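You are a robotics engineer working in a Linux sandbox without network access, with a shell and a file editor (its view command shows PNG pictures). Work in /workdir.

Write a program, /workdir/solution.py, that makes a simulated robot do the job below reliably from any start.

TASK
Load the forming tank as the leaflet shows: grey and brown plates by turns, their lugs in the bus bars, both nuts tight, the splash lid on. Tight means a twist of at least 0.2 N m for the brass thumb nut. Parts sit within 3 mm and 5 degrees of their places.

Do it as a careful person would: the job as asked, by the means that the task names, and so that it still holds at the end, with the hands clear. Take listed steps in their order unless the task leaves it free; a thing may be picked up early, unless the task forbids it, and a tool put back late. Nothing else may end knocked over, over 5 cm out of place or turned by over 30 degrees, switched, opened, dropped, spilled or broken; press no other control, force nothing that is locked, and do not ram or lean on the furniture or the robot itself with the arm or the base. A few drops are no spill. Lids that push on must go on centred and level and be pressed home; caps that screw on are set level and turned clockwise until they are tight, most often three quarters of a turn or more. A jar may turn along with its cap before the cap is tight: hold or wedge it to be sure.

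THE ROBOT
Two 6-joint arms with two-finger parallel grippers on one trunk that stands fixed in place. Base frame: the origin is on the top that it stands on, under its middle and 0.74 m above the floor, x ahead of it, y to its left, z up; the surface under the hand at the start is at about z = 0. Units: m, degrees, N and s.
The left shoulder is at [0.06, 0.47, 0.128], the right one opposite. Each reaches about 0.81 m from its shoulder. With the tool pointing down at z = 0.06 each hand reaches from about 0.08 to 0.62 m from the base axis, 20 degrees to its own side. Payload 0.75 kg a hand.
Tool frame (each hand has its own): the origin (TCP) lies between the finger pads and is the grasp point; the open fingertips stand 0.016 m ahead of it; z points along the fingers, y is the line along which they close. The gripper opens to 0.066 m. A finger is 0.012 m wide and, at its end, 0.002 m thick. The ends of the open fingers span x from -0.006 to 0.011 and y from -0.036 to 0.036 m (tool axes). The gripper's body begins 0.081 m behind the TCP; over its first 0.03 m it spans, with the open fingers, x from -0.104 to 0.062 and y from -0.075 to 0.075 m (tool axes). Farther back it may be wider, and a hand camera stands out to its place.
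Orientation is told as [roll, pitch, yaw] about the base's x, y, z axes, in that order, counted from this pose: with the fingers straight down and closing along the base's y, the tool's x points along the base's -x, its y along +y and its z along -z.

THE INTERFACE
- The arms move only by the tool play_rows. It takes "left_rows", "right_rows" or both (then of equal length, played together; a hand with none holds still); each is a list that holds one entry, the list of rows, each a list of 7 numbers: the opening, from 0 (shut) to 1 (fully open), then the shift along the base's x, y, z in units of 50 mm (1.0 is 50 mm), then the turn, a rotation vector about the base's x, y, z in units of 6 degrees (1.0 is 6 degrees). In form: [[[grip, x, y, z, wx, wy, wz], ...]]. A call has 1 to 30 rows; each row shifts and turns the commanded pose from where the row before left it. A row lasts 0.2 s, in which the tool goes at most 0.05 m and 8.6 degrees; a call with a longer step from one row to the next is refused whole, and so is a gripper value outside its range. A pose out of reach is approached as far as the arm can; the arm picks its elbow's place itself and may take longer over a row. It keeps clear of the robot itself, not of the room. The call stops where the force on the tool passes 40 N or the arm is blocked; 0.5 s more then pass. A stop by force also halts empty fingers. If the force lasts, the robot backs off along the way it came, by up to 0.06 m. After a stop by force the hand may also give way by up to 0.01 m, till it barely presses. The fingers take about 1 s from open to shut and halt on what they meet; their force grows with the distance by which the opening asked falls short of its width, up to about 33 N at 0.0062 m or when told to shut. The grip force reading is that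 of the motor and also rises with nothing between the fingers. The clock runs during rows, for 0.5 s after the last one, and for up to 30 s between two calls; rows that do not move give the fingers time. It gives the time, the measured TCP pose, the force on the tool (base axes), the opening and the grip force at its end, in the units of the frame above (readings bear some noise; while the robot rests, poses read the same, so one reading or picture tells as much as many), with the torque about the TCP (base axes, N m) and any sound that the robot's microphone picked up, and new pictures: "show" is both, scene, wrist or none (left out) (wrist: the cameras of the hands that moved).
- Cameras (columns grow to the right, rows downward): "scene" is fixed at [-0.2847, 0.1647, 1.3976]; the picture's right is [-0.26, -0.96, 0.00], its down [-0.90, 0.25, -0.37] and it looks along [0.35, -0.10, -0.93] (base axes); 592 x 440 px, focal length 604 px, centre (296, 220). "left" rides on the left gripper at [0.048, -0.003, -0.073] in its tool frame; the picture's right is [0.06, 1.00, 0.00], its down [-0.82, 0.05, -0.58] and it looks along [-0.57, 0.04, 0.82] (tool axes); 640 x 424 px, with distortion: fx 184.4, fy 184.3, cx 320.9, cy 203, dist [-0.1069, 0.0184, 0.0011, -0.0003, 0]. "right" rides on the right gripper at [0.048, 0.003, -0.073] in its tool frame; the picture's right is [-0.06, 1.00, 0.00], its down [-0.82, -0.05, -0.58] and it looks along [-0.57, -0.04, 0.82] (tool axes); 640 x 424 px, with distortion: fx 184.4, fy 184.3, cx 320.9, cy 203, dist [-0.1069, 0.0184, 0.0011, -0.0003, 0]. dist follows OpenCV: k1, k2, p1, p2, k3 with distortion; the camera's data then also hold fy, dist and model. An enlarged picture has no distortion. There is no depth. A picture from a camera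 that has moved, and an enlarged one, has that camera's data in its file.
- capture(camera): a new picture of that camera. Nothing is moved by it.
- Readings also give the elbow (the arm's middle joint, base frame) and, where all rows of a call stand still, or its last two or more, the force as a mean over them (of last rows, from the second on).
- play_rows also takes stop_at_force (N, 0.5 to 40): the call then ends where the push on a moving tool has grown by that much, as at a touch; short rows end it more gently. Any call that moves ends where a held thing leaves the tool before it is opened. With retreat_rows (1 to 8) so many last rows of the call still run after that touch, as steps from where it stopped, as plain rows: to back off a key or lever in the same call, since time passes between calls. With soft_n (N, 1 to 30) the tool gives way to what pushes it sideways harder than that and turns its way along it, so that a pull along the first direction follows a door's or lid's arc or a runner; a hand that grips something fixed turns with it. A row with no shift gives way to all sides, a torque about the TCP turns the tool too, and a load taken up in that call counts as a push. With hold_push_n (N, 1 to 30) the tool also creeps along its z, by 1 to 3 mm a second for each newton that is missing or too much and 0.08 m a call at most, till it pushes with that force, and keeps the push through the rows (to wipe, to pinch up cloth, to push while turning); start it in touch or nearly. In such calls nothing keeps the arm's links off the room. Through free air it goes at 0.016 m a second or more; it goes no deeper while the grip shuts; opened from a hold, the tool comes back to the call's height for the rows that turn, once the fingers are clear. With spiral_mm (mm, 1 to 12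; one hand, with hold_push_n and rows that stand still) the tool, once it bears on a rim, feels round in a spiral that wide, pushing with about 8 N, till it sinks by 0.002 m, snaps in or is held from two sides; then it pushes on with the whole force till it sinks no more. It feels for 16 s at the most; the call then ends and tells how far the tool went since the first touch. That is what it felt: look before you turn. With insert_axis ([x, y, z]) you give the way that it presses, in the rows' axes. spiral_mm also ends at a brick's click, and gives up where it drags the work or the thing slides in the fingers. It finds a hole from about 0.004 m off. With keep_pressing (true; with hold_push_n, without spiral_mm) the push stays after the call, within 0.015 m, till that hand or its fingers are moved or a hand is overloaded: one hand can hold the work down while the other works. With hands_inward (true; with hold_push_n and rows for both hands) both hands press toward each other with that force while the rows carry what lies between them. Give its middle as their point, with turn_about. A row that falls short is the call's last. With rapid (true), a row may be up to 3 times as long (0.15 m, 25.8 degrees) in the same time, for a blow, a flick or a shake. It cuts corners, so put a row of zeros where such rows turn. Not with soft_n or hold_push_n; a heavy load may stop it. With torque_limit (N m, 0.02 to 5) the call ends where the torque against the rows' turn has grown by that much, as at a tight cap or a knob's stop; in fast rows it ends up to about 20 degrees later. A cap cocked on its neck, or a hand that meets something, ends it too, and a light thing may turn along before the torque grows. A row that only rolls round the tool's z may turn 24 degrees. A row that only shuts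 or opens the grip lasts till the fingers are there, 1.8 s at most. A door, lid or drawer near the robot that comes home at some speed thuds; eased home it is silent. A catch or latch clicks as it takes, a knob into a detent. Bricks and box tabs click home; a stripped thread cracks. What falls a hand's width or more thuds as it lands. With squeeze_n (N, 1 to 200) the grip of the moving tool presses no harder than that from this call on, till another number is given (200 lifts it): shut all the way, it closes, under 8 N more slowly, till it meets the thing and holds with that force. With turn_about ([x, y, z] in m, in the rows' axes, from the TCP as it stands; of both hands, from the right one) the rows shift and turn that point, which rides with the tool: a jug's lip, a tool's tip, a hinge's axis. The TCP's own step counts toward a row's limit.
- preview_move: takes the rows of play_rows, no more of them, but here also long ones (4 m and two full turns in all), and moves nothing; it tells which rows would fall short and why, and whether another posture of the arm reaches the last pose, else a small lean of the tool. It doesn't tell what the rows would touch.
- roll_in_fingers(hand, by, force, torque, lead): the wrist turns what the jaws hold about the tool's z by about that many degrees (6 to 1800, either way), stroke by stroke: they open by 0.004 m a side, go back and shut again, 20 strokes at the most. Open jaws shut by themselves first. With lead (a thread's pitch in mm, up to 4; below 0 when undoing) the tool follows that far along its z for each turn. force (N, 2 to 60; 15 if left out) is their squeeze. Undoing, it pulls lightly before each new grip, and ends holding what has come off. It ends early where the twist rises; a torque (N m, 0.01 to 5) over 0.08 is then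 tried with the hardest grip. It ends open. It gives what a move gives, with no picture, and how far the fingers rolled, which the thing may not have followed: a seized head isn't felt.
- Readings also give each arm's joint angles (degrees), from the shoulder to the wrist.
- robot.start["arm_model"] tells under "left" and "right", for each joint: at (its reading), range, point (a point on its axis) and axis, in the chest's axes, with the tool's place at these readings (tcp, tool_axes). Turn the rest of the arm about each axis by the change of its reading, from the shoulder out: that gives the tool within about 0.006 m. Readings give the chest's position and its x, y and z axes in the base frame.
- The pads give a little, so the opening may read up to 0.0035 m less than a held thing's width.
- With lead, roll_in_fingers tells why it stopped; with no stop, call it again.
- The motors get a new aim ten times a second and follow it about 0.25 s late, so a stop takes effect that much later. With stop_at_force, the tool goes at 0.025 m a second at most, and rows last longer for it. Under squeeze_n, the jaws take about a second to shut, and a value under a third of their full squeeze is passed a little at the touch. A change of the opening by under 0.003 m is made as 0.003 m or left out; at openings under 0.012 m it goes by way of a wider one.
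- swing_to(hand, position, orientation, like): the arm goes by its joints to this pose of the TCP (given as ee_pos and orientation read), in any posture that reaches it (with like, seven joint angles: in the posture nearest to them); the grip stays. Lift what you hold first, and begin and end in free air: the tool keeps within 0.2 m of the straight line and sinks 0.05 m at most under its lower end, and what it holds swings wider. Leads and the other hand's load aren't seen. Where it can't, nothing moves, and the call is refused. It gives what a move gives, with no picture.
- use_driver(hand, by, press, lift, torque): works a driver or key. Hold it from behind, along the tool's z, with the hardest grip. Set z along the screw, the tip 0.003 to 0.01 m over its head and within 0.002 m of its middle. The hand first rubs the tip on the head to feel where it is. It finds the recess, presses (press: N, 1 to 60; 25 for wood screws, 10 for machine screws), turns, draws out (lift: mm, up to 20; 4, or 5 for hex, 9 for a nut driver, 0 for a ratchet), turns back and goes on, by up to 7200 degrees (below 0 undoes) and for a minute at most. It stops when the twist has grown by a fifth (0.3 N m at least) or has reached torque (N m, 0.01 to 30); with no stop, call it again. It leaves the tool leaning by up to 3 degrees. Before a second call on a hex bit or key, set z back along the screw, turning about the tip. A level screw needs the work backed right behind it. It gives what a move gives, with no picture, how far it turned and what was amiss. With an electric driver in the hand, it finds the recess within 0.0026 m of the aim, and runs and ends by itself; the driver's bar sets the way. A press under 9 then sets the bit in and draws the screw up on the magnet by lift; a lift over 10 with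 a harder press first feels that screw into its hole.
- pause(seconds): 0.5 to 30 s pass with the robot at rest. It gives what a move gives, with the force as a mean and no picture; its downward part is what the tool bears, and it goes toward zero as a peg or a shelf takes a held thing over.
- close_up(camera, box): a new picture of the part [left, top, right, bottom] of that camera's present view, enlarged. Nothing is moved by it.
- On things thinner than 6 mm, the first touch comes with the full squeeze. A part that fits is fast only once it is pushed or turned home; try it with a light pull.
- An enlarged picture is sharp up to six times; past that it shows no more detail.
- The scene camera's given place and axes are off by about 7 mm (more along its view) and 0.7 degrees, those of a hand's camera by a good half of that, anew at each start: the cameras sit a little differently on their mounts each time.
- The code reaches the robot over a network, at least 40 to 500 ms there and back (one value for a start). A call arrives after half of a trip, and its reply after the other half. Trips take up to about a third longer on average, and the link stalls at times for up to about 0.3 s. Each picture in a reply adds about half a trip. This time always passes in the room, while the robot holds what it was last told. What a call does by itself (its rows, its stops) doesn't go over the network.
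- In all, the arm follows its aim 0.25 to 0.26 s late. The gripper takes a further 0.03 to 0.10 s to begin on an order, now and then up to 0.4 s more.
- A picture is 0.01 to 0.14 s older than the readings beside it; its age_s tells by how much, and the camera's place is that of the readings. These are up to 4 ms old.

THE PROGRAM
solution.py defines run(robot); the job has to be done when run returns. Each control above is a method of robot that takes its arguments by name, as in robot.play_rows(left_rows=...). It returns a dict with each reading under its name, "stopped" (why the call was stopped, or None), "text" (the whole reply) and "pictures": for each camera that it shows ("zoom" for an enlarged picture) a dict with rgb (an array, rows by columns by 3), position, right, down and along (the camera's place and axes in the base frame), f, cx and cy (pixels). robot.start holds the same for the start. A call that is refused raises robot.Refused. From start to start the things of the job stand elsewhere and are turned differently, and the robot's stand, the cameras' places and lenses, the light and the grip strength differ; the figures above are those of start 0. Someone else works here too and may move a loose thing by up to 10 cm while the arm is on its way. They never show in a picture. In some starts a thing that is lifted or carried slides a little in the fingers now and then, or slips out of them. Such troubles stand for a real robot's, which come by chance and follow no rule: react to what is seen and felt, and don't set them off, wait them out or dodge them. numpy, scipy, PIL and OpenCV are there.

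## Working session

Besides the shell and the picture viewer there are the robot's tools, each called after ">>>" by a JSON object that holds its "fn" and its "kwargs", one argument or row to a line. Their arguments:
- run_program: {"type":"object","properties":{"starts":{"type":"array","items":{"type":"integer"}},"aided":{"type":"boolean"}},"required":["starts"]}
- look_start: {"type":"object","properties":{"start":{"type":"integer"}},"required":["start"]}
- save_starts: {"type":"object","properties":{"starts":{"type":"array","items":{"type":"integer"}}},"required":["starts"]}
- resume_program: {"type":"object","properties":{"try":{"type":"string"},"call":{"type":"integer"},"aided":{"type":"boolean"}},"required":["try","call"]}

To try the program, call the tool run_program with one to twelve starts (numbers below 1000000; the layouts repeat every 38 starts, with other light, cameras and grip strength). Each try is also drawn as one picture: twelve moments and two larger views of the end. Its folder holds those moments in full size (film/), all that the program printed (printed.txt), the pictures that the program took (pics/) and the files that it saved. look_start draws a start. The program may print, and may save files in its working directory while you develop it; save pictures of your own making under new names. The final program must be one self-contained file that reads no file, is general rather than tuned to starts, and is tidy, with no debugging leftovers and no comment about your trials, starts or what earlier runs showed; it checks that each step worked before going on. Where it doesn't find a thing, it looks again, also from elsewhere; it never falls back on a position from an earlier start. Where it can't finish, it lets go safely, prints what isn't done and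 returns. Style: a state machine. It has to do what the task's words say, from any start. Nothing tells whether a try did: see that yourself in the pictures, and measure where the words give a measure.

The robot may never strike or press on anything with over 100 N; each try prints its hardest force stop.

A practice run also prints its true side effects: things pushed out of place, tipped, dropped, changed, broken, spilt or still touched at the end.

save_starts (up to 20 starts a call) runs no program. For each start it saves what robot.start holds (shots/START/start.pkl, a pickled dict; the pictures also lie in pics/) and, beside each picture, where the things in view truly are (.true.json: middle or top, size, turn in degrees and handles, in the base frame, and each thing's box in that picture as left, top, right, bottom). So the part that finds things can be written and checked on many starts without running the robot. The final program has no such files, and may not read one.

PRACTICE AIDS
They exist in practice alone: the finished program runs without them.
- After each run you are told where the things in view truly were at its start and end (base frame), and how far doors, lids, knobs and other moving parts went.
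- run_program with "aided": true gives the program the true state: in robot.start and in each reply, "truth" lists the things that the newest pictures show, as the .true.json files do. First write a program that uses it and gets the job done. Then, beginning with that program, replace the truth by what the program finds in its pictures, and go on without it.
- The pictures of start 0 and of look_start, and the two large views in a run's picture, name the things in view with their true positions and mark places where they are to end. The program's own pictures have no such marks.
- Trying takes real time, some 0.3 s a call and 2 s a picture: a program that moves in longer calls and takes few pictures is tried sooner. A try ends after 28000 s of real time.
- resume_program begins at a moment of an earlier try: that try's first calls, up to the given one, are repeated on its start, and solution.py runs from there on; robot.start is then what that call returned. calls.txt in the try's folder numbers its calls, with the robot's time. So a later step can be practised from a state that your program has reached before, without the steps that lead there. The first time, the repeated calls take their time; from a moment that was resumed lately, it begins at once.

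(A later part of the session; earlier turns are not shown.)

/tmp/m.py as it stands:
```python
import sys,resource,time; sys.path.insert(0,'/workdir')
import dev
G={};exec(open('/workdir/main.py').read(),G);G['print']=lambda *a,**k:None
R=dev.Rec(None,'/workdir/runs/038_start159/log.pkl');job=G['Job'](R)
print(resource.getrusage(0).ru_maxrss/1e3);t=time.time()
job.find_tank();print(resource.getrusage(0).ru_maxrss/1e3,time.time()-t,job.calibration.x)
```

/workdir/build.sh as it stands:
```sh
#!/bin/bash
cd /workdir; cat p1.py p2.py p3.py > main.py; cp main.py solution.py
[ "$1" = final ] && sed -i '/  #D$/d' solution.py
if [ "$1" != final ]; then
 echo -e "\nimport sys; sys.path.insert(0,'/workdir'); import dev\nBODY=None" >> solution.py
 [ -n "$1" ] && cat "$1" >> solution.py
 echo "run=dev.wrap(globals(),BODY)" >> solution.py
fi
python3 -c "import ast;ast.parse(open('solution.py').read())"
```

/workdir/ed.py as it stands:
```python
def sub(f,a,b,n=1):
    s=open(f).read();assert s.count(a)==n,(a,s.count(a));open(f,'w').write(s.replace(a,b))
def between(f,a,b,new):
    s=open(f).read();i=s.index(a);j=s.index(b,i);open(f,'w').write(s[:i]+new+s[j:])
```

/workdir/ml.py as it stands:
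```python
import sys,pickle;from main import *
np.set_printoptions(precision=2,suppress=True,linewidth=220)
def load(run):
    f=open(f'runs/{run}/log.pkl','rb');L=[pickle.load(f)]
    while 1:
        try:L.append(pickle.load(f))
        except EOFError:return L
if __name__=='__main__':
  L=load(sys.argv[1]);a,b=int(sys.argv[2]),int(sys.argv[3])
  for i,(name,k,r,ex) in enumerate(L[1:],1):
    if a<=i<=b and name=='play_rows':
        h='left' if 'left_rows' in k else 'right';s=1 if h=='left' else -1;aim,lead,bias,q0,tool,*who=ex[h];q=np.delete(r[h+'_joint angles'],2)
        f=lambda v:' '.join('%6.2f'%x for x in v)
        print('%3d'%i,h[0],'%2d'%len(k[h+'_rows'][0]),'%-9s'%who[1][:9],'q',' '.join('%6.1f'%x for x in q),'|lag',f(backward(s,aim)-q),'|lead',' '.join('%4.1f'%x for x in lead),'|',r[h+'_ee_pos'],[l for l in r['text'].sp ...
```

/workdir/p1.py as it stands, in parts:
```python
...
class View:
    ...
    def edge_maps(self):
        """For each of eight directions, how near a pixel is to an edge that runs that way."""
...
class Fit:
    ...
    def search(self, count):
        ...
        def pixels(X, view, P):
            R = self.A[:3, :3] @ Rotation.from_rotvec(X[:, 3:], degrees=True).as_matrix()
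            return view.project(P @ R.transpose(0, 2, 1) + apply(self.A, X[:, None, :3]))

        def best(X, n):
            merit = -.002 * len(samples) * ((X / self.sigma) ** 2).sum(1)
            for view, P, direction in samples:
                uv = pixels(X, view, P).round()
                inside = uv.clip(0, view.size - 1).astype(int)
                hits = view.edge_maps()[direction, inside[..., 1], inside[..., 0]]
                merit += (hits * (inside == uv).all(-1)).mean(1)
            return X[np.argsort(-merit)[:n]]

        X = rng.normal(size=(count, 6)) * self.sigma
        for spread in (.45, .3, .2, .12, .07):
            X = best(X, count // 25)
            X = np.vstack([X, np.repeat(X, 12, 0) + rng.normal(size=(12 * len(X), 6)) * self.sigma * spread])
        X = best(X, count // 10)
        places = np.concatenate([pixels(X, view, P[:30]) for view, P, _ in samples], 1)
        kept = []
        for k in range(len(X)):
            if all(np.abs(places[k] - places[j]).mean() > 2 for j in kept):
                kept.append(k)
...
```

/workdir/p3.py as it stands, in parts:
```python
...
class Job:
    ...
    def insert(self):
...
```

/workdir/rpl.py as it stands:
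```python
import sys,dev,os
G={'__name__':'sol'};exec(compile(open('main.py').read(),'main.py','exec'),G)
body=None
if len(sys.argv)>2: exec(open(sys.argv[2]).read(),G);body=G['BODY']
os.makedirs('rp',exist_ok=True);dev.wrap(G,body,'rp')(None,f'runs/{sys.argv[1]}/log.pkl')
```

```bash
cd /workdir; cat > /tmp/e.py <<'EOF'
import sys; sys.path.insert(0,'/workdir')
from ed import *
between('p1.py', "        def best(X, n):\n", "        X = rng.normal(size=(count, 6)) * self.sigma\n", """        def merits(X):
            merit = -.002 * len(samples) * ((X / self.sigma) ** 2).sum(1)
            for view, P, direction in samples:
                uv = pixels(X, view, P).round()
                inside = uv.clip(0, view.size - 1).astype(int)
                hits = view.edge_maps()[direction, inside[..., 1], inside[..., 0]]
                merit += (hits * (inside == uv).all(-1)).mean(1)
            return merit

        def best(X, n):
            batches = np.array_split(X, len(X) // 200 + 1)
            return X[np.argsort(-np.concatenate([merits(batch) for batch in batches]))[:n]]

""")
EOF
python3 /tmp/e.py; ./build.sh; python3 /tmp/m.py; sed -n '/def search/,/return list/p' p1.py
```

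```text
94.816
189.38 5.748145341873169 [314.48  36.46  -1.72  -1.74  -0.55   0.34   1.28  -0.7   -0.01  -0.85  -0.69   0.39   4.99  -1.55  -0.65]
    def search(self, count):
        """A few distinct, promising values of x, found by breeding random ones."""
        rng = np.random.default_rng(0)
        samples = []
        for view, P, D in self.outlines:
            some = rng.permutation(len(P))[:200]
            normal = view.trace(self.pose(self.x), P[some], D[some])[1]
            direction = np.round(np.arctan2(normal[:, 1], normal[:, 0]) * 8 / np.pi).astype(int) % 8
            samples.append((view, apply(self.B, P[some]), direction))

        def pixels(X, view, P):
            R = self.A[:3, :3] @ Rotation.from_rotvec(X[:, 3:], degrees=True).as_matrix()
            return view.project(P @ R.transpose(0, 2, 1) + apply(self.A, X[:, None, :3]))

        def merits(X):
            merit = -.002 * len(samples) * ((X / self.sigma) ** 2).sum(1)
            for view, P, direction in samples:
                uv = pixels(X, view, P).round()
                inside = uv.clip(0, view.size - 1).astype(int)
                hits = view.edge_maps()[direction, inside[..., 1], inside[..., 0]]
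                merit += (hits * (inside == uv).all(-1)).mean(1)
            return merit

        def best(X, n):
            batches = np.array_split(X, len(X) // 200 + 1)
            return X[np.argsort(-np.concatenate([merits(batch) for batch in batches]))[:n]]

        X = rng.normal(size=(count, 6)) * self.sigma
        for spread in (.45, .3, .2, .12, .07):
            X = best(X, count // 25)
            X = np.vstack([X, np.repeat(X, 12, 0) + rng.normal(size=(12 * len(X), 6)) * self.sigma * spread])
        X = best(X, count // 10)
        places = np.concatenate([pixels(X, view, P[:30]) for view, P, _ in samples], 1)
        kept = []
        for k in range(len(X)):
            if all(np.abs(places[k] - places[j]).mean() > 2 for j in kept):
                kept.append(k)
        return list(X[kept[:4]])
```

```bash
cd /workdir; /usr/bin/env time -v true 2>/dev/null; python3 - <<'EOF' 2>&1 | tail -4 | cut -c1-200
import sys,resource,runpy
sys.path.insert(0,'/workdir');sys.argv=['rpl.py','038_start176']
try: runpy.run_path('rpl.py')
except SystemExit as e: print(e)
print('maxrss',resource.getrusage(0).ru_maxrss/1e3)
EOF
grep -B8 -A3 "missed by" runs/038_start166/log.txt
```

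```text
[675 979s] SLID 3.5 0.64 0.72 [ 0.4 -0.2  0.8  0.1  2.9  0.1]
[693 1003s] The tank is loaded.
real 166 s, in calls 2 s, cpu 233 s, calls 693, cal [314.31  27.48  -0.67  -0.01  -0.12  -0.3    1.43  -1.55   0.03  -1.18  -0.7    0.11   2.17   0.12  -4.55]
maxrss 210.352
[364 619s] miss [ 0.3 -0.1 -0.4  0.3 -0.3 -0. ]
[365 623s] lower 119 [-0.5 -1.1  1.6  0.3 -0.2 -0.3] [ 2.1  1.9 -2.1]
[367 623s] entered [ -0.6  -1.  -10.1   0.   -0.2  -0.3] -10.0
[372 629s] CHECK [0.81 0.77] [-0.1  0.4 -0.3  0.1 -1.8 -0.2]
[372 629s] MOVE right brass nut -> nut on the blue bar 17.6 [ 60. -33.  -0.] 300 44
[375 638s] confirm [0.96 0.96 0.96 0.96 0.96] [1. 1. 1. 1. 1.] [-0.9 -0.7 -0.4 -0.  -0.  -0.1]
[377 641s] confirm [0.96 0.96 0.96 0.96 0.96] [1. 1. 1. 1. 1.] [ 2.4 -0.3 -0.  -0.   0.  -0. ]
[381 648s] grip 0.0 [-1.9 -0.3 -1.   0.1  0.3 -0.2] [-0.9 -0.6  1.1]
[381 648s] Trouble: the brass nut was missed by the fingers
[385 656s] MOVE right brass nut -> nut on the blue bar 19.8 [ 60. -33.  -0.] 0 44
[387 660s] confirm [0.93 0.92 0.93 0.92 0.93] [1. 1. 1. 1. 1.] [-0.6  0.1 -0.5  0.  -0.   0. ]
[389 663s] confirm [0.95 0.95 0.95 0.94 0.95] [1. 1. 1. 1. 1.] [-0.7 -0.3 -0.2  0.1 -0.   0. ]
```

>>> {"fn": "run_program", "kwargs": {
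  "starts": [152,155,164,173,177,178,179,180,181,183,184,185],
  "aided": true
}}

```text
start 152: the program ran to its end; ended at 1026 s after 673 calls; force stops 0; side effects: none; picture: runs/039_start152/film.png
truly, at the start (base frame, m): small negative plate middle [0.305, 0.356, 0.058], turned -90.0 degrees; small negative plate middle [0.305, 0.325, 0.058], turned 90.0 degrees; small negative plate middle [0.305, 0.288, 0.058], turned -90.0 degrees; small negative plate middle [0.305, 0.254, 0.058], turned 90.0 degrees; small negative plate middle [0.305, 0.223, 0.058], turned -90.0 degrees; small positive plate middle [0.305, -0.171, 0.058], turned -90.0 degrees; small positive plate middle [0.305, -0.202, 0.058], turned 90.0 degrees; small positive plate middle [0.305, -0.239, 0.058], turned -90.0 degrees; small positive plate middle [0.305, -0.273, 0.058], turned 90.0 degrees; red bus bar middle [0.141, -0.272, 0.008], turned 86.0 degrees; blue bus bar middle [0.059, 0.242, 0.008], turned 88.0 degrees; splash lid middle [0.175, 0.064, 0.02], turned -103.0 degrees; brass thumb nut middle [0.322, -0.344, 0.008], turned 21.0 degrees; brass thumb nut middle [0.381, -0.378, 0.008], turned 169.0 degrees; tank leaflet middle [0.504, 0.09, 0.133], turned -100.0 degrees
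truly, at the end (base frame, m): small negative plate middle [0.31, 0.03, 0.06], turned -90.0 degrees; small negative plate middle [0.31, 0.094, 0.06], turned -90.0 degrees; small negative plate middle [0.311, -0.002, 0.06], turned -90.0 degrees; small negative plate middle [0.311, 0.062, 0.06], turned -90.0 degrees; small positive plate middle [0.309, 0.014, 0.06], turned 90.0 degrees; small positive plate middle [0.31, 0.046, 0.06], turned 90.0 degrees; small positive plate middle [0.31, -0.018, 0.06], turned 90.0 degrees; small positive plate middle [0.311, 0.077, 0.06], turned 90.0 degrees; red bus bar middle [0.283, 0.03, 0.111], turned 90.0 degrees; blue bus bar middle [0.337, 0.03, 0.111], turned 90.0 degrees; splash lid middle [0.311, 0.03, 0.112], turned -90.0 degrees; brass thumb nut middle [0.337, 0.121, 0.126], turned -28.0 degrees; brass thumb nut middle [0.283, -0.061, 0.126], turned -117.0 degrees; tank leaflet middle [0.504, 0.09, 0.133], turned -100.0 degrees
  STOPPED 194 play_rows stopped in row 4 (right hand): the held thing left the tool; the commanded pose is now the measured one
[194 311s] Trouble: the brown plate has slipped from the fingers
[619 954s] Trouble: the green lid is gone from where it lay
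[673 1026s] The tank is loaded.
real 1802 s, in calls 1387 s, cpu 195 s, calls 673, cal [309.81  29.32   0.29  -0.82  -0.18  -0.35   1.22   1.47  -1.95   1.92   0.34  -0.73  -4.79  -0.2    2.18]

start 155: the program ran to its end; ended at 1274 s after 665 calls; force stops 0; side effects: none; picture: runs/039_start155/film.png
truly, at the start (base frame, m): small negative plate middle [0.305, 0.356, 0.058], turned -90.0 degrees; small negative plate middle [0.305, 0.325, 0.058], turned 90.0 degrees; small negative plate middle [0.305, 0.288, 0.058], turned -90.0 degrees; small negative plate middle [0.305, 0.254, 0.058], turned 90.0 degrees; small negative plate middle [0.305, 0.223, 0.058], turned -90.0 degrees; small positive plate middle [0.305, -0.171, 0.058], turned -90.0 degrees; small positive plate middle [0.305, -0.202, 0.058], turned 90.0 degrees; small positive plate middle [0.305, -0.239, 0.058], turned -90.0 degrees; small positive plate middle [0.305, -0.273, 0.058], turned 90.0 degrees; red bus bar middle [0.147, -0.204, 0.008], turned -84.0 degrees; blue bus bar middle [0.066, 0.246, 0.008], turned 45.0 degrees; splash lid middle [0.192, 0.096, 0.02], turned -92.0 degrees; brass thumb nut middle [0.297, -0.423, 0.008], turned 133.0 degrees; brass thumb nut middle [0.496, -0.247, 0.008], turned -158.0 degrees; tank leaflet middle [0.595, 0.048, 0.133], turned -98.0 degrees
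truly, at the end (base frame, m): small negative plate middle [0.311, 0.03, 0.06], turned -90.0 degrees; small negative plate middle [0.311, 0.094, 0.06], turned -90.0 degrees; small negative plate middle [0.311, -0.003, 0.06], turned -90.0 degrees; small negative plate middle [0.311, 0.061, 0.06], turned -90.0 degrees; small negative plate middle [0.311, -0.034, 0.06], turned -90.0 degrees; small positive plate middle [0.311, 0.014, 0.06], turned 90.0 degrees; small positive plate middle [0.311, 0.046, 0.06], turned 90.0 degrees; small positive plate middle [0.31, -0.018, 0.06], turned 90.0 degrees; small positive plate middle [0.31, 0.077, 0.06], turned 90.0 degrees; red bus bar middle [0.283, 0.029, 0.111], turned -90.0 degrees; blue bus bar middle [0.337, 0.029, 0.111], turned 90.0 degrees; splash lid middle [0.311, 0.029, 0.112], turned -90.0 degrees; brass thumb nut middle [0.283, -0.061, 0.126], turned -163.0 degrees; brass thumb nut middle [0.337, 0.121, 0.126], turned -149.0 degrees; tank leaflet middle [0.595, 0.048, 0.133], turned -98.0 degrees
[665 1274s] The tank is loaded.
real 1985 s, in calls 1563 s, cpu 183 s, calls 665, cal [313.56  27.96  -0.14  -0.3   -0.28  -0.45   1.58  -0.61   2.02   0.47   0.53  -0.88  -1.62   0.36  -3.17]

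start 164: the program ran to its end; ended at 1022 s after 686 calls; force stops 0; side effects: none; picture: runs/039_start164/film.png
truly, at the start (base frame, m): small negative plate middle [0.305, 0.356, 0.058], turned -90.0 degrees; small negative plate middle [0.305, 0.325, 0.058], turned 90.0 degrees; small negative plate middle [0.305, 0.288, 0.058], turned -90.0 degrees; small negative plate middle [0.305, 0.254, 0.058], turned 90.0 degrees; small negative plate middle [0.305, 0.223, 0.058], turned -90.0 degrees; small positive plate middle [0.305, -0.171, 0.058], turned -90.0 degrees; small positive plate middle [0.305, -0.202, 0.058], turned 90.0 degrees; small positive plate middle [0.305, -0.239, 0.058], turned -90.0 degrees; small positive plate middle [0.305, -0.273, 0.058], turned 90.0 degrees; red bus bar middle [0.14, -0.187, 0.008], turned -74.0 degrees; blue bus bar middle [0.02, 0.162, 0.008], turned -127.0 degrees; splash lid middle [0.187, 0.03, 0.02], turned -73.0 degrees; brass thumb nut middle [0.214, -0.318, 0.008], turned -142.0 degrees; brass thumb nut middle [0.342, -0.373, 0.008], turned 70.0 degrees; tank leaflet middle [0.587, 0.071, 0.133], turned -83.0 degrees
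truly, at the end (base frame, m): small negative plate middle [0.311, 0.029, 0.06], turned -90.0 degrees; small negative plate middle [0.309, 0.094, 0.06], turned -90.0 degrees; small negative plate middle [0.311, -0.002, 0.06], turned -90.0 degrees; small negative plate middle [0.31, 0.062, 0.06], turned -90.0 degrees; small negative plate middle [0.31, -0.034, 0.06], turned -90.0 degrees; small positive plate middle [0.31, 0.014, 0.06], turned 90.0 degrees; small positive plate middle [0.311, 0.046, 0.06], turned 90.0 degrees; small positive plate middle [0.311, -0.018, 0.06], turned 90.0 degrees; small positive plate middle [0.311, 0.077, 0.06], turned 90.0 degrees; red bus bar middle [0.284, 0.03, 0.111], turned -90.0 degrees; blue bus bar middle [0.337, 0.03, 0.111], turned -90.0 degrees; splash lid middle [0.31, 0.029, 0.112], turned -91.0 degrees; brass thumb nut middle [0.283, -0.061, 0.126], turned -100.0 degrees; brass thumb nut middle [0.337, 0.121, 0.126], turned 82.0 degrees; tank leaflet middle [0.587, 0.071, 0.133], turned -83.0 degrees
[686 1022s] The tank is loaded.
real 1856 s, in calls 1420 s, cpu 190 s, calls 686, cal [310.86  31.89   0.26   1.38   0.16  -0.98  -4.35   1.53   2.73   1.4    0.63  -1.02  -2.77  -0.17   3.34]

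start 173: the program ran to its end; ended at 1251 s after 699 calls; force stops 0; side effects: none; picture: runs/039_start173/film.png
truly, at the start (base frame, m): small negative plate middle [0.305, 0.356, 0.058], turned -90.0 degrees; small negative plate middle [0.305, 0.325, 0.058], turned 90.0 degrees; small negative plate middle [0.305, 0.288, 0.058], turned -90.0 degrees; small negative plate middle [0.305, 0.254, 0.058], turned 90.0 degrees; small negative plate middle [0.305, 0.223, 0.058], turned -90.0 degrees; small positive plate middle [0.305, -0.171, 0.058], turned -90.0 degrees; small positive plate middle [0.305, -0.202, 0.058], turned 90.0 degrees; small positive plate middle [0.305, -0.239, 0.058], turned -90.0 degrees; small positive plate middle [0.305, -0.273, 0.058], turned 90.0 degrees; red bus bar middle [0.145, -0.103, 0.008], turned -86.0 degrees; blue bus bar middle [0.05, 0.228, 0.008], turned 67.0 degrees; splash lid middle [0.216, -0.034, 0.02], turned -83.0 degrees; brass thumb nut middle [0.219, -0.304, 0.008], turned -103.0 degrees; brass thumb nut middle [0.444, -0.431, 0.008], turned 39.0 degrees; tank leaflet middle [0.54, 0.08, 0.133], turned -94.0 degrees
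truly, at the end (base frame, m): small negative plate middle [0.311, 0.03, 0.06], turned -90.0 degrees; small negative plate middle [0.31, 0.093, 0.06], turned -90.0 degrees; small negative plate middle [0.31, -0.003, 0.06], turned -90.0 degrees; small negative plate middle [0.31, 0.061, 0.06], turned -90.0 degrees; small negative plate middle [0.311, -0.034, 0.06], turned -90.0 degrees; small positive plate middle [0.31, 0.013, 0.06], turned 90.0 degrees; small positive plate middle [0.31, 0.046, 0.06], turned 90.0 degrees; small positive plate middle [0.31, -0.018, 0.06], turned 90.0 degrees; small positive plate middle [0.31, 0.078, 0.06], turned 90.0 degrees; red bus bar middle [0.283, 0.03, 0.111], turned -90.0 degrees; blue bus bar middle [0.337, 0.03, 0.111], turned 90.0 degrees; splash lid middle [0.31, 0.028, 0.112], turned -90.0 degrees; brass thumb nut middle [0.283, -0.061, 0.126], turned -160.0 degrees; brass thumb nut middle [0.337, 0.121, 0.126], turned 79.0 degrees; tank leaflet middle [0.54, 0.08, 0.133], turned -94.0 degrees
  STOPPED 246 play_rows stopped in row 4 (right hand): the held thing left the tool; the commanded pose is now the measured one
[246 459s] Trouble: the brown plate has slipped from the fingers
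[648 1167s] Trouble: the green lid is gone from where it lay
[699 1251s] The tank is loaded.
real 2014 s, in calls 1596 s, cpu 191 s, calls 699, cal [304.35  30.22  -0.46   0.28  -0.12   0.1   -0.57   1.28  -2.36  -1.27  -0.69   0.33   2.86   1.91   0.49]

start 177: the program ran to its end; ended at 1000 s after 681 calls; force stops 0; side effects: none; picture: runs/039_start177/film.png
truly, at the start (base frame, m): small negative plate middle [0.305, 0.356, 0.058], turned -90.0 degrees; small negative plate middle [0.305, 0.325, 0.058], turned 90.0 degrees; small negative plate middle [0.305, 0.288, 0.058], turned -90.0 degrees; small negative plate middle [0.305, 0.254, 0.058], turned 90.0 degrees; small negative plate middle [0.305, 0.223, 0.058], turned -90.0 degrees; small positive plate middle [0.305, -0.171, 0.058], turned -90.0 degrees; small positive plate middle [0.305, -0.202, 0.058], turned 90.0 degrees; small positive plate middle [0.305, -0.239, 0.058], turned -90.0 degrees; small positive plate middle [0.305, -0.273, 0.058], turned 90.0 degrees; red bus bar middle [0.041, -0.162, 0.008], turned -52.0 degrees; blue bus bar middle [0.091, 0.201, 0.008], turned -143.0 degrees; splash lid middle [0.217, -0.08, 0.02], turned -92.0 degrees; brass thumb nut middle [0.356, -0.47, 0.008], turned 96.0 degrees; brass thumb nut middle [0.461, -0.332, 0.008], turned 71.0 degrees; tank leaflet middle [0.548, 0.049, 0.133], turned -74.0 degrees
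truly, at the end (base frame, m): small negative plate middle [0.31, 0.03, 0.06], turned -90.0 degrees; small negative plate middle [0.31, 0.094, 0.06], turned -90.0 degrees; small negative plate middle [0.31, -0.002, 0.06], turned -90.0 degrees; small negative plate middle [0.31, 0.061, 0.06], turned -90.0 degrees; small negative plate middle [0.31, -0.034, 0.06], turned -90.0 degrees; small positive plate middle [0.311, 0.014, 0.06], turned 90.0 degrees; small positive plate middle [0.31, 0.046, 0.06], turned 90.0 degrees; small positive plate middle [0.309, -0.018, 0.06], turned 90.0 degrees; small positive plate middle [0.311, 0.078, 0.06], turned 90.0 degrees; red bus bar middle [0.283, 0.03, 0.111], turned -90.0 degrees; blue bus bar middle [0.337, 0.03, 0.111], turned -90.0 degrees; splash lid middle [0.311, 0.03, 0.112], turned -90.0 degrees; brass thumb nut middle [0.283, -0.061, 0.126], turned -164.0 degrees; brass thumb nut middle [0.337, 0.121, 0.126], turned 81.0 degrees; tank leaflet middle [0.548, 0.049, 0.133], turned -74.0 degrees
[681 1000s] The tank is loaded.
real 1831 s, in calls 1411 s, cpu 180 s, calls 681, cal [316.22  34.     0.02   1.38   0.4   -0.73  -4.26  -0.88   0.75  -1.28   0.28  -0.46   3.47  -1.14   3.02]

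start 178: the program ran to its end; ended at 981 s after 681 calls; force stops 0; side effects: none; picture: runs/039_start178/film.png
truly, at the start (base frame, m): small negative plate middle [0.305, 0.356, 0.058], turned -90.0 degrees; small negative plate middle [0.305, 0.325, 0.058], turned 90.0 degrees; small negative plate middle [0.305, 0.288, 0.058], turned -90.0 degrees; small negative plate middle [0.305, 0.254, 0.058], turned 90.0 degrees; small negative plate middle [0.305, 0.223, 0.058], turned -90.0 degrees; small positive plate middle [0.305, -0.171, 0.058], turned -90.0 degrees; small positive plate middle [0.305, -0.202, 0.058], turned 90.0 degrees; small positive plate middle [0.305, -0.239, 0.058], turned -90.0 degrees; small positive plate middle [0.305, -0.273, 0.058], turned 90.0 degrees; red bus bar middle [0.121, -0.192, 0.008], turned -27.0 degrees; blue bus bar middle [0.035, 0.167, 0.008], turned 87.0 degrees; splash lid middle [0.2, -0.01, 0.02], turned -82.0 degrees; brass thumb nut middle [0.28, -0.45, 0.008], turned -78.0 degrees; brass thumb nut middle [0.467, -0.303, 0.008], turned 149.0 degrees; tank leaflet middle [0.548, -0.021, 0.133], turned -73.0 degrees
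truly, at the end (base frame, m): small negative plate middle [0.311, 0.03, 0.06], turned -90.0 degrees; small negative plate middle [0.311, 0.094, 0.06], turned -89.0 degrees; small negative plate middle [0.311, -0.003, 0.06], turned -90.0 degrees; small negative plate middle [0.311, 0.061, 0.06], turned -90.0 degrees; small negative plate middle [0.311, -0.034, 0.06], turned -90.0 degrees; small positive plate middle [0.31, 0.014, 0.06], turned 90.0 degrees; small positive plate middle [0.311, 0.046, 0.06], turned 90.0 degrees; small positive plate middle [0.31, -0.018, 0.06], turned 90.0 degrees; small positive plate middle [0.31, 0.077, 0.06], turned 90.0 degrees; red bus bar middle [0.283, 0.029, 0.111], turned -90.0 degrees; blue bus bar middle [0.337, 0.03, 0.111], turned 90.0 degrees; splash lid middle [0.311, 0.029, 0.112], turned -90.0 degrees; brass thumb nut middle [0.283, -0.061, 0.126], turned -21.0 degrees; brass thumb nut middle [0.337, 0.121, 0.126], turned 157.0 degrees; tank leaflet middle [0.548, -0.021, 0.133], turned -73.0 degrees
[681 981s] The tank is loaded.
real 1817 s, in calls 1386 s, cpu 186 s, calls 681, cal [313.04  32.64   0.47  -0.16   0.36  -0.37  -1.55   0.9   -0.43   0.78   0.72  -1.08  -1.25  -0.79   1.62]

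start 179: the program ran to its end; ended at 1063 s after 677 calls; force stops 0; side effects: none; picture: runs/039_start179/film.png
truly, at the start (base frame, m): small negative plate middle [0.305, 0.356, 0.058], turned -90.0 degrees; small negative plate middle [0.305, 0.325, 0.058], turned 90.0 degrees; small negative plate middle [0.305, 0.288, 0.058], turned -90.0 degrees; small negative plate middle [0.305, 0.254, 0.058], turned 90.0 degrees; small negative plate middle [0.305, 0.223, 0.058], turned -90.0 degrees; small positive plate middle [0.305, -0.171, 0.058], turned -90.0 degrees; small positive plate middle [0.305, -0.202, 0.058], turned 90.0 degrees; small positive plate middle [0.305, -0.239, 0.058], turned -90.0 degrees; small positive plate middle [0.305, -0.273, 0.058], turned 90.0 degrees; red bus bar middle [0.198, -0.236, 0.008], turned 108.0 degrees; blue bus bar middle [0.162, 0.26, 0.008], turned 101.0 degrees; splash lid middle [0.197, -0.022, 0.02], turned -62.0 degrees; brass thumb nut middle [0.3, -0.328, 0.008], turned 65.0 degrees; brass thumb nut middle [0.209, -0.377, 0.008], turned -33.0 degrees; tank leaflet middle [0.529, 0.141, 0.133], turned -72.0 degrees
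truly, at the end (base frame, m): small negative plate middle [0.31, 0.03, 0.06], turned -90.0 degrees; small negative plate middle [0.309, 0.094, 0.06], turned -90.0 degrees; small negative plate middle [0.31, -0.002, 0.06], turned -90.0 degrees; small negative plate middle [0.311, 0.062, 0.06], turned -90.0 degrees; small negative plate middle [0.311, -0.034, 0.06], turned -90.0 degrees; small positive plate middle [0.31, 0.014, 0.06], turned 90.0 degrees; small positive plate middle [0.31, 0.046, 0.06], turned 90.0 degrees; small positive plate middle [0.311, -0.018, 0.06], turned 90.0 degrees; small positive plate middle [0.31, 0.078, 0.06], turned 90.0 degrees; red bus bar middle [0.283, 0.03, 0.111], turned 90.0 degrees; blue bus bar middle [0.337, 0.03, 0.111], turned 90.0 degrees; splash lid middle [0.311, 0.029, 0.112], turned -90.0 degrees; brass thumb nut middle [0.337, 0.121, 0.126], turned 47.0 degrees; brass thumb nut middle [0.283, -0.061, 0.126], turned 21.0 degrees; tank leaflet middle [0.529, 0.141, 0.133], turned -72.0 degrees
[677 1063s] The tank is loaded.
real 1855 s, in calls 1429 s, cpu 186 s, calls 677, cal [308.21  31.18   0.02  -0.85  -0.23  -0.27   1.48   1.89  -5.06  -1.23  -0.56  -0.02   3.15   0.83   2.2 ]

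start 180: the program ran to its end; ended at 1109 s after 745 calls; force stops 0; side effects: none; picture: runs/039_start180/film.png
truly, at the start (base frame, m): small negative plate middle [0.305, 0.356, 0.058], turned -90.0 degrees; small negative plate middle [0.305, 0.325, 0.058], turned 90.0 degrees; small negative plate middle [0.305, 0.288, 0.058], turned -90.0 degrees; small negative plate middle [0.305, 0.254, 0.058], turned 90.0 degrees; small negative plate middle [0.305, 0.223, 0.058], turned -90.0 degrees; small positive plate middle [0.305, -0.171, 0.058], turned -90.0 degrees; small positive plate middle [0.305, -0.202, 0.058], turned 90.0 degrees; small positive plate middle [0.305, -0.239, 0.058], turned -90.0 degrees; small positive plate middle [0.305, -0.273, 0.058], turned 90.0 degrees; red bus bar middle [0.08, -0.196, 0.008], turned -110.0 degrees; blue bus bar middle [0.079, 0.254, 0.008], turned -11.0 degrees; splash lid middle [0.186, 0.096, 0.02], turned -74.0 degrees; brass thumb nut middle [0.275, -0.351, 0.008], turned -4.0 degrees; brass thumb nut middle [0.382, -0.321, 0.008], turned -73.0 degrees; tank leaflet middle [0.605, -0.008, 0.133], turned -84.0 degrees
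truly, at the end (base frame, m): small negative plate middle [0.309, 0.03, 0.06], turned -90.0 degrees; small negative plate middle [0.31, 0.094, 0.06], turned -90.0 degrees; small negative plate middle [0.31, -0.003, 0.06], turned -90.0 degrees; small negative plate middle [0.311, 0.061, 0.06], turned -90.0 degrees; small negative plate middle [0.31, -0.034, 0.06], turned -90.0 degrees; small positive plate middle [0.31, 0.014, 0.06], turned 90.0 degrees; small positive plate middle [0.311, 0.045, 0.06], turned 90.0 degrees; small positive plate middle [0.31, -0.018, 0.06], turned 90.0 degrees; small positive plate middle [0.311, 0.077, 0.06], turned 90.0 degrees; red bus bar middle [0.283, 0.03, 0.111], turned -90.0 degrees; blue bus bar middle [0.337, 0.029, 0.111], turned -90.0 degrees; splash lid middle [0.31, 0.028, 0.112], turned -90.0 degrees; brass thumb nut middle [0.337, 0.121, 0.126], turned -53.0 degrees; brass thumb nut middle [0.283, -0.061, 0.126], turned 153.0 degrees; tank leaflet middle [0.605, -0.008, 0.133], turned -84.0 degrees
  STOPPED 423 play_rows stopped in row 5 (right hand): the held thing left the tool; the commanded pose is now the measured one
[423 627s] Trouble: the brass nut has slipped from the fingers
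[745 1108s] The tank is loaded.
real 1962 s, in calls 1531 s, cpu 199 s, calls 745, cal [299.41  31.92   0.03  -0.29  -0.66   0.32   0.02   3.35  -0.91  -0.45  -0.5   -0.25   1.65   2.93  -0.92]

start 181: the program ran to its end; ended at 1058 s after 701 calls; force stops 0; side effects: none; picture: runs/039_start181/film.png
truly, at the start (base frame, m): small negative plate middle [0.305, 0.356, 0.058], turned -90.0 degrees; small negative plate middle [0.305, 0.325, 0.058], turned 90.0 degrees; small negative plate middle [0.305, 0.288, 0.058], turned -90.0 degrees; small negative plate middle [0.305, 0.254, 0.058], turned 90.0 degrees; small negative plate middle [0.305, 0.223, 0.058], turned -90.0 degrees; small positive plate middle [0.305, -0.171, 0.058], turned -90.0 degrees; small positive plate middle [0.305, -0.202, 0.058], turned 90.0 degrees; small positive plate middle [0.305, -0.239, 0.058], turned -90.0 degrees; small positive plate middle [0.305, -0.273, 0.058], turned 90.0 degrees; red bus bar middle [0.111, -0.243, 0.008], turned -92.0 degrees; blue bus bar middle [0.11, 0.169, 0.008], turned -176.0 degrees; splash lid middle [0.171, 0.004, 0.02], turned 98.0 degrees; brass thumb nut middle [0.412, -0.32, 0.008], turned 96.0 degrees; brass thumb nut middle [0.314, -0.386, 0.008], turned 57.0 degrees; tank leaflet middle [0.584, 0.048, 0.133], turned -102.0 degrees
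truly, at the end (base frame, m): small negative plate middle [0.311, 0.03, 0.06], turned -90.0 degrees; small negative plate middle [0.31, 0.094, 0.06], turned -90.0 degrees; small negative plate middle [0.31, -0.002, 0.06], turned -90.0 degrees; small negative plate middle [0.311, 0.061, 0.06], turned -90.0 degrees; small negative plate middle [0.31, -0.034, 0.06], turned -90.0 degrees; small positive plate middle [0.31, 0.014, 0.06], turned 90.0 degrees; small positive plate middle [0.31, 0.046, 0.06], turned 90.0 degrees; small positive plate middle [0.31, -0.018, 0.06], turned 90.0 degrees; small positive plate middle [0.309, 0.078, 0.06], turned 90.0 degrees; red bus bar middle [0.283, 0.03, 0.111], turned -90.0 degrees; blue bus bar middle [0.336, 0.03, 0.111], turned 90.0 degrees; splash lid middle [0.311, 0.03, 0.112], turned 90.0 degrees; brass thumb nut middle [0.337, 0.121, 0.126], turned 48.0 degrees; brass thumb nut middle [0.283, -0.061, 0.126], turned 127.0 degrees; tank leaflet middle [0.584, 0.048, 0.133], turned -102.0 degrees
[701 1058s] The tank is loaded.
real 1854 s, in calls 1435 s, cpu 181 s, calls 701, cal [317.96  26.45  -1.38   0.47  -0.38   0.08   0.77  -4.38   0.87  -3.02  -0.57  -0.48   4.6    1.75   0.27]

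start 183: the program ran to its end; ended at 1171 s after 723 calls; force stops 0; side effects: none; picture: runs/039_start183/film.png
truly, at the start (base frame, m): small negative plate middle [0.305, 0.356, 0.058], turned -90.0 degrees; small negative plate middle [0.305, 0.325, 0.058], turned 90.0 degrees; small negative plate middle [0.305, 0.288, 0.058], turned -90.0 degrees; small negative plate middle [0.305, 0.254, 0.058], turned 90.0 degrees; small negative plate middle [0.305, 0.223, 0.058], turned -90.0 degrees; small positive plate middle [0.305, -0.171, 0.058], turned -90.0 degrees; small positive plate middle [0.305, -0.202, 0.058], turned 90.0 degrees; small positive plate middle [0.305, -0.239, 0.058], turned -90.0 degrees; small positive plate middle [0.305, -0.273, 0.058], turned 90.0 degrees; red bus bar middle [0.118, -0.199, 0.008], turned -144.0 degrees; blue bus bar middle [0.133, 0.158, 0.008], turned -85.0 degrees; splash lid middle [0.213, 0.029, 0.02], turned -87.0 degrees; brass thumb nut middle [0.244, -0.455, 0.008], turned -134.0 degrees; brass thumb nut middle [0.22, -0.318, 0.008], turned -80.0 degrees; tank leaflet middle [0.598, 0.017, 0.133], turned -92.0 degrees
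truly, at the end (base frame, m): small negative plate middle [0.311, 0.029, 0.06], turned -90.0 degrees; small negative plate middle [0.31, 0.094, 0.06], turned -90.0 degrees; small negative plate middle [0.311, -0.002, 0.06], turned -90.0 degrees; small negative plate middle [0.311, 0.061, 0.06], turned -90.0 degrees; small negative plate middle [0.311, -0.034, 0.06], turned -90.0 degrees; small positive plate middle [0.31, 0.013, 0.06], turned 90.0 degrees; small positive plate middle [0.309, 0.045, 0.06], turned 90.0 degrees; small positive plate middle [0.311, -0.018, 0.06], turned 90.0 degrees; small positive plate middle [0.311, 0.077, 0.06], turned 90.0 degrees; red bus bar middle [0.283, 0.029, 0.111], turned 90.0 degrees; blue bus bar middle [0.338, 0.031, 0.111], turned -90.0 degrees; splash lid middle [0.311, 0.028, 0.112], turned -90.0 degrees; brass thumb nut middle [0.283, -0.061, 0.126], turned -69.0 degrees; brass thumb nut middle [0.337, 0.121, 0.126], turned -161.0 degrees; tank leaflet middle [0.598, 0.017, 0.133], turned -92.0 degrees
  STOPPED 267 play_rows stopped in row 4 (right hand): the held thing left the tool; the commanded pose is now the measured one
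[267 442s] Trouble: the brown plate has slipped from the fingers
  STOPPED 390 play_rows stopped in row 5 (right hand): the held thing left the tool; the commanded pose is now the measured one
[390 629s] Trouble: the red bar has slipped from the fingers
[399 644s] Trouble: the red bar is gone from where it lay
[723 1171s] The tank is loaded.
real 1980 s, in calls 1559 s, cpu 200 s, calls 723, cal [307.49  28.81  -0.08  -1.22  -0.59   0.15   3.28   1.09   4.7    0.1   -0.37   0.23  -0.21   0.58   0.91]

start 184: the program ran to its end; ended at 1255 s after 738 calls; force stops 0; side effects: none; picture: runs/039_start184/film.png
truly, at the start (base frame, m): small negative plate middle [0.305, 0.356, 0.058], turned -90.0 degrees; small negative plate middle [0.305, 0.325, 0.058], turned 90.0 degrees; small negative plate middle [0.305, 0.288, 0.058], turned -90.0 degrees; small negative plate middle [0.305, 0.254, 0.058], turned 90.0 degrees; small negative plate middle [0.305, 0.223, 0.058], turned -90.0 degrees; small positive plate middle [0.305, -0.171, 0.058], turned -90.0 degrees; small positive plate middle [0.305, -0.202, 0.058], turned 90.0 degrees; small positive plate middle [0.305, -0.239, 0.058], turned -90.0 degrees; small positive plate middle [0.305, -0.273, 0.058], turned 90.0 degrees; red bus bar middle [0.109, -0.248, 0.008], turned -15.0 degrees; blue bus bar middle [0.091, 0.186, 0.008], turned 116.0 degrees; splash lid middle [0.197, -0.075, 0.02], turned -96.0 degrees; brass thumb nut middle [0.311, -0.357, 0.008], turned 89.0 degrees; brass thumb nut middle [0.3, -0.408, 0.008], turned 100.0 degrees; tank leaflet middle [0.532, -0.091, 0.133], turned -77.0 degrees
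truly, at the end (base frame, m): small negative plate middle [0.31, 0.029, 0.06], turned -90.0 degrees; small negative plate middle [0.31, 0.094, 0.06], turned -90.0 degrees; small negative plate middle [0.311, -0.003, 0.06], turned -90.0 degrees; small negative plate middle [0.311, 0.061, 0.06], turned -90.0 degrees; small negative plate middle [0.31, -0.034, 0.06], turned -90.0 degrees; small positive plate middle [0.311, 0.013, 0.06], turned 90.0 degrees; small positive plate middle [0.31, 0.045, 0.06], turned 90.0 degrees; small positive plate middle [0.309, -0.019, 0.06], turned 90.0 degrees; small positive plate middle [0.311, 0.078, 0.06], turned 90.0 degrees; red bus bar middle [0.283, 0.029, 0.111], turned -90.0 degrees; blue bus bar middle [0.337, 0.03, 0.111], turned 90.0 degrees; splash lid middle [0.311, 0.031, 0.112], turned -90.0 degrees; brass thumb nut middle [0.283, -0.061, 0.126], turned 106.0 degrees; brass thumb nut middle [0.337, 0.121, 0.126], turned 82.0 degrees; tank leaflet middle [0.532, -0.091, 0.133], turned -77.0 degrees
  STOPPED 447 play_rows stopped in row 5 (right hand): the held thing left the tool; the commanded pose is now the measured one
[447 762s] Trouble: the brass nut has slipped from the fingers
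[738 1255s] The tank is loaded.
real 2050 s, in calls 1655 s, cpu 195 s, calls 738, cal [310.21  25.12  -0.91  -1.23  -0.32  -0.16   4.44  -1.15   0.02  -1.26  -0.33   0.16   0.39   2.85   0.29]

start 185: the program ran to its end; ended at 1082 s after 663 calls; force stops 0; side effects: none; picture: runs/039_start185/film.png
truly, at the start (base frame, m): small negative plate middle [0.305, 0.356, 0.058], turned -90.0 degrees; small negative plate middle [0.305, 0.325, 0.058], turned 90.0 degrees; small negative plate middle [0.305, 0.288, 0.058], turned -90.0 degrees; small negative plate middle [0.305, 0.254, 0.058], turned 90.0 degrees; small negative plate middle [0.305, 0.223, 0.058], turned -90.0 degrees; small positive plate middle [0.305, -0.171, 0.058], turned -90.0 degrees; small positive plate middle [0.305, -0.202, 0.058], turned 90.0 degrees; small positive plate middle [0.305, -0.239, 0.058], turned -90.0 degrees; small positive plate middle [0.305, -0.273, 0.058], turned 90.0 degrees; red bus bar middle [0.068, -0.211, 0.008], turned -179.0 degrees; blue bus bar middle [0.124, 0.239, 0.008], turned -35.0 degrees; splash lid middle [0.211, 0.004, 0.02], turned -88.0 degrees; brass thumb nut middle [0.192, -0.348, 0.008], turned 7.0 degrees; brass thumb nut middle [0.314, -0.351, 0.008], turned -66.0 degrees; tank leaflet middle [0.522, 0.132, 0.133], turned -98.0 degrees
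truly, at the end (base frame, m): small negative plate middle [0.311, 0.029, 0.06], turned -90.0 degrees; small negative plate middle [0.309, 0.094, 0.06], turned -90.0 degrees; small negative plate middle [0.309, -0.002, 0.06], turned -90.0 degrees; small negative plate middle [0.309, 0.061, 0.06], turned -90.0 degrees; small negative plate middle [0.31, -0.034, 0.06], turned -90.0 degrees; small positive plate middle [0.31, 0.014, 0.06], turned 91.0 degrees; small positive plate middle [0.31, 0.046, 0.06], turned 90.0 degrees; small positive plate middle [0.309, -0.018, 0.06], turned 90.0 degrees; small positive plate middle [0.311, 0.077, 0.06], turned 90.0 degrees; red bus bar middle [0.283, 0.029, 0.111], turned -90.0 degrees; blue bus bar middle [0.337, 0.03, 0.111], turned -90.0 degrees; splash lid middle [0.31, 0.029, 0.112], turned -90.0 degrees; brass thumb nut middle [0.283, -0.061, 0.126], turned 24.0 degrees; brass thumb nut middle [0.337, 0.121, 0.126], turned -77.0 degrees; tank leaflet middle [0.522, 0.132, 0.133], turned -98.0 degrees
[663 1082s] The tank is loaded.
real 1864 s, in calls 1429 s, cpu 183 s, calls 663, cal [311.9   27.32  -0.59   0.82  -0.11  -0.38  -0.8   -1.95  -0.15   0.92   0.49  -0.99  -3.47   1.17  -0.21]
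```

```bash
cd /workdir; python3 - <<'EOF'
from ml import load
L=load('039_start152')
last=None
for i,(n,k,r,ex) in enumerate(L[1:],1):
    t=[x for x in (r.get('truth') or []) if 'negative' in x['name']]
    if t and i>640: print(i,n,sorted((x['centre'][1],x['centre'][2],x['yaw'],x.get('tilt')) for x in t))
EOF
ls runs/039_start152/film | tail -4
```

```text
641 play_rows [(-0.034, 0.06, -90.0, 0), (-0.002, 0.06, -90.0, 0), (0.03, 0.06, -90.0, 0), (0.062, 0.06, -90.0, 0), (0.094, 0.06, -90.0, 0)]
642 play_rows [(-0.034, 0.06, -90.0, 0), (-0.002, 0.06, -90.0, 0), (0.03, 0.06, -90.0, 0), (0.062, 0.06, -90.0, 0), (0.094, 0.06, -90.0, 0)]
643 close_up [(-0.034, 0.06, -90.0, 0), (-0.002, 0.06, -90.0, 0), (0.03, 0.06, -90.0, 0), (0.062, 0.06, -90.0, 0), (0.094, 0.06, -90.0, 0)]
644 close_up [(-0.034, 0.06, -90.0, 0), (-0.002, 0.06, -90.0, 0), (0.03, 0.06, -90.0, 0), (0.062, 0.06, -90.0, 0), (0.094, 0.06, -90.0, 0)]
645 play_rows [(-0.034, 0.06, -90.0, 0), (-0.002, 0.06, -90.0, 0), (0.03, 0.06, -90.0, 0), (0.062, 0.06, -90.0, 0), (0.094, 0.06, -90.0, 0)]
646 close_up [(-0.034, 0.06, -90.0, 0), (-0.002, 0.06, -90.0, 0), (0.03, 0.06, -90.0, 0), (0.062, 0.06, -90.0, 0), (0.094, 0.06, -90.0, 0)]
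647 close_up [(-0.034, 0.06, -90.0, 0), (-0.002, 0.06, -90.0, 0), (0.03, 0.06, -90.0, 0), (0.062, 0.06, -90.0, 0), (0.094, 0.06, -90.0, 0)]
648 close_up [(-0.034, 0.06, -90.0, 0), (-0.002, 0.06, -90.0, 0), (0.03, 0.06, -90.0, 0), (0.062, 0.06, -90.0, 0), (0.094, 0.06, -90.0, 0)]
649 close_up [(-0.034, 0.06, -90.0, 0), (-0.002, 0.06, -90.0, 0), (0.03, 0.06, -90.0, 0), (0.062, 0.06, -90.0, 0), (0.094, 0.06, -90.0, 0)]
650 play_rows [(-0.034, 0.06, -90.0, 0), (-0.002, 0.06, -90.0, 0), (0.03, 0.06, -90.0, 0), (0.062, 0.06, -90.0, 0), (0.094, 0.06, -90.0, 0)]
651 play_rows [(-0.034, 0.06, -90.0, 0), (-0.002, 0.06, -90.0, 0), (0.03, 0.06, -90.0, 0), (0.062, 0.06, -90.0, 0), (0.094, 0.06, -90.0, 0)]
652 play_rows [(-0.034, 0.06, -90.0, 0), (-0.002, 0.06, -90.0, 0), (0.03, 0.06, -90.0, 0), (0.062, 0.06, -90.0, 0), (0.094, 0.06, -90.0, 0)]
653 close_up [(-0.034, 0.06, -90.0, 0), (-0.002, 0.06, -90.0, 0), (0.03, 0.06, -90.0, 0), (0.062, 0.06, -90.0, 0), (0.094, 0.06, -90.0, 0)]
654 close_up [(-0.034, 0.06, -90.0, 0), (-0.002, 0.06, -90.0, 0), (0.03, 0.06, -90.0, 0), (0.062, 0.06, -90.0, 0), (0.094, 0.06, -90.0, 0)]
655 play_rows [(-0.034, 0.06, -90.0, 0), (-0.002, 0.06, -90.0, 0), (0.03, 0.06, -90.0, 0), (0.062, 0.06, -90.0, 0), (0.094, 0.06, -90.0, 0)]
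656 play_rows [(-0.034, 0.06, -90.0, 0), (-0.002, 0.06, -90.0, 0), (0.03, 0.06, -90.0, 0), (0.062, 0.06, -90.0, 0), (0.094, 0.06, -90.0, 0)]
657 play_rows [(-0.034, 0.06, -90.0, 0), (-0.002, 0.06, -90.0, 0), (0.03, 0.06, -90.0, 0), (0.062, 0.06, -90.0, 0), (0.094, 0.06, -90.0, 0)]
658 play_rows [(-0.034, 0.06, -90.0, 0), (-0.002, 0.06, -90.0, 0), (0.03, 0.06, -90.0, 0), (0.062, 0.06, -90.0, 0), (0.094, 0.06, -90.0, 0)]
659 play_rows [(-0.034, 0.06, -90.0, 0), (-0.002, 0.06, -90.0, 0), (0.03, 0.06, -90.0, 0), (0.062, 0.06, -90.0, 0), (0.094, 0.06, -90.0, 0)]
660 play_rows [(-0.034, 0.06, -90.0, 0), (-0.002, 0.06, -90.0, 0), (0.03, 0.06, -90.0, 0), (0.062, 0.06, -90.0, 0), (0.094, 0.06, -90.0, 0)]
661 play_rows [(-0.034, 0.06, -90.0, 0), (-0.002, 0.06, -90.0, 0), (0.03, 0.06, -90.0, 0), (0.062, 0.06, -90.0, 0), (0.094, 0.06, -90.0, 0)]
662 close_up [(-0.034, 0.06, -90.0, 0), (-0.002, 0.06, -90.0, 0), (0.03, 0.06, -90.0, 0), (0.062, 0.06, -90.0, 0), (0.094, 0.06, -90.0, 0)]
663 close_up [(-0.034, 0.06, -90.0, 0), (-0.002, 0.06, -90.0, 0), (0.03, 0.06, -90.0, 0), (0.062, 0.06, -90.0, 0), (0.094, 0.06, -90.0, 0)]
664 play_rows [(-0.034, 0.06, -90.0, 0), (-0.002, 0.06, -90.0, 0), (0.03, 0.06, -90.0, 0), (0.062, 0.06, -90.0, 0), (0.094, 0.06, -90.0, 0)]
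665 close_up [(-0.034, 0.06, -90.0, 0), (-0.002, 0.06, -90.0, 0), (0.03, 0.06, -90.0, 0), (0.062, 0.06, -90.0, 0), (0.094, 0.06, -90.0, 0)]
666 close_up [(-0.034, 0.06, -90.0, 0), (-0.002, 0.06, -90.0, 0), (0.03, 0.06, -90.0, 0), (0.062, 0.06, -90.0, 0), (0.094, 0.06, -90.0, 0)]
667 play_rows [(-0.034, 0.06, -90.0, 0), (-0.002, 0.06, -90.0, 0), (0.03, 0.06, -90.0, 0), (0.062, 0.06, -90.0, 0), (0.094, 0.06, -90.0, 0)]
668 play_rows [(-0.034, 0.06, -90.0, 0), (-0.002, 0.06, -90.0, 0), (0.03, 0.06, -90.0, 0), (0.062, 0.06, -90.0, 0), (0.094, 0.06, -90.0, 0)]
669 play_rows [(-0.034, 0.06, -90.0, 0), (-0.002, 0.06, -90.0, 0), (0.03, 0.06, -90.0, 0), (0.062, 0.06, -90.0, 0), (0.094, 0.06, -90.0, 0)]
670 close_up [(-0.034, 0.06, -90.0, 0), (-0.002, 0.06, -90.0, 0), (0.03, 0.06, -90.0, 0), (0.062, 0.06, -90.0, 0), (0.094, 0.06, -90.0, 0)]
671 close_up [(-0.034, 0.06, -90.0, 0), (-0.002, 0.06, -90.0, 0), (0.03, 0.06, -90.0, 0), (0.062, 0.06, -90.0, 0), (0.094, 0.06, -90.0, 0)]
672 play_rows [(-0.034, 0.06, -90.0, 0), (-0.002, 0.06, -90.0, 0), (0.03, 0.06, -90.0, 0), (0.062, 0.06, -90.0, 0), (0.094, 0.06, -90.0, 0)]
673 play_rows [(-0.034, 0.06, -90.0, 0), (-0.002, 0.06, -90.0, 0), (0.03, 0.06, -90.0, 0), (0.062, 0.06, -90.0, 0), (0.094, 0.06, -90.0, 0)]
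08_552s.png
09_760s.png
10_890s.png
11_1026s.png
```

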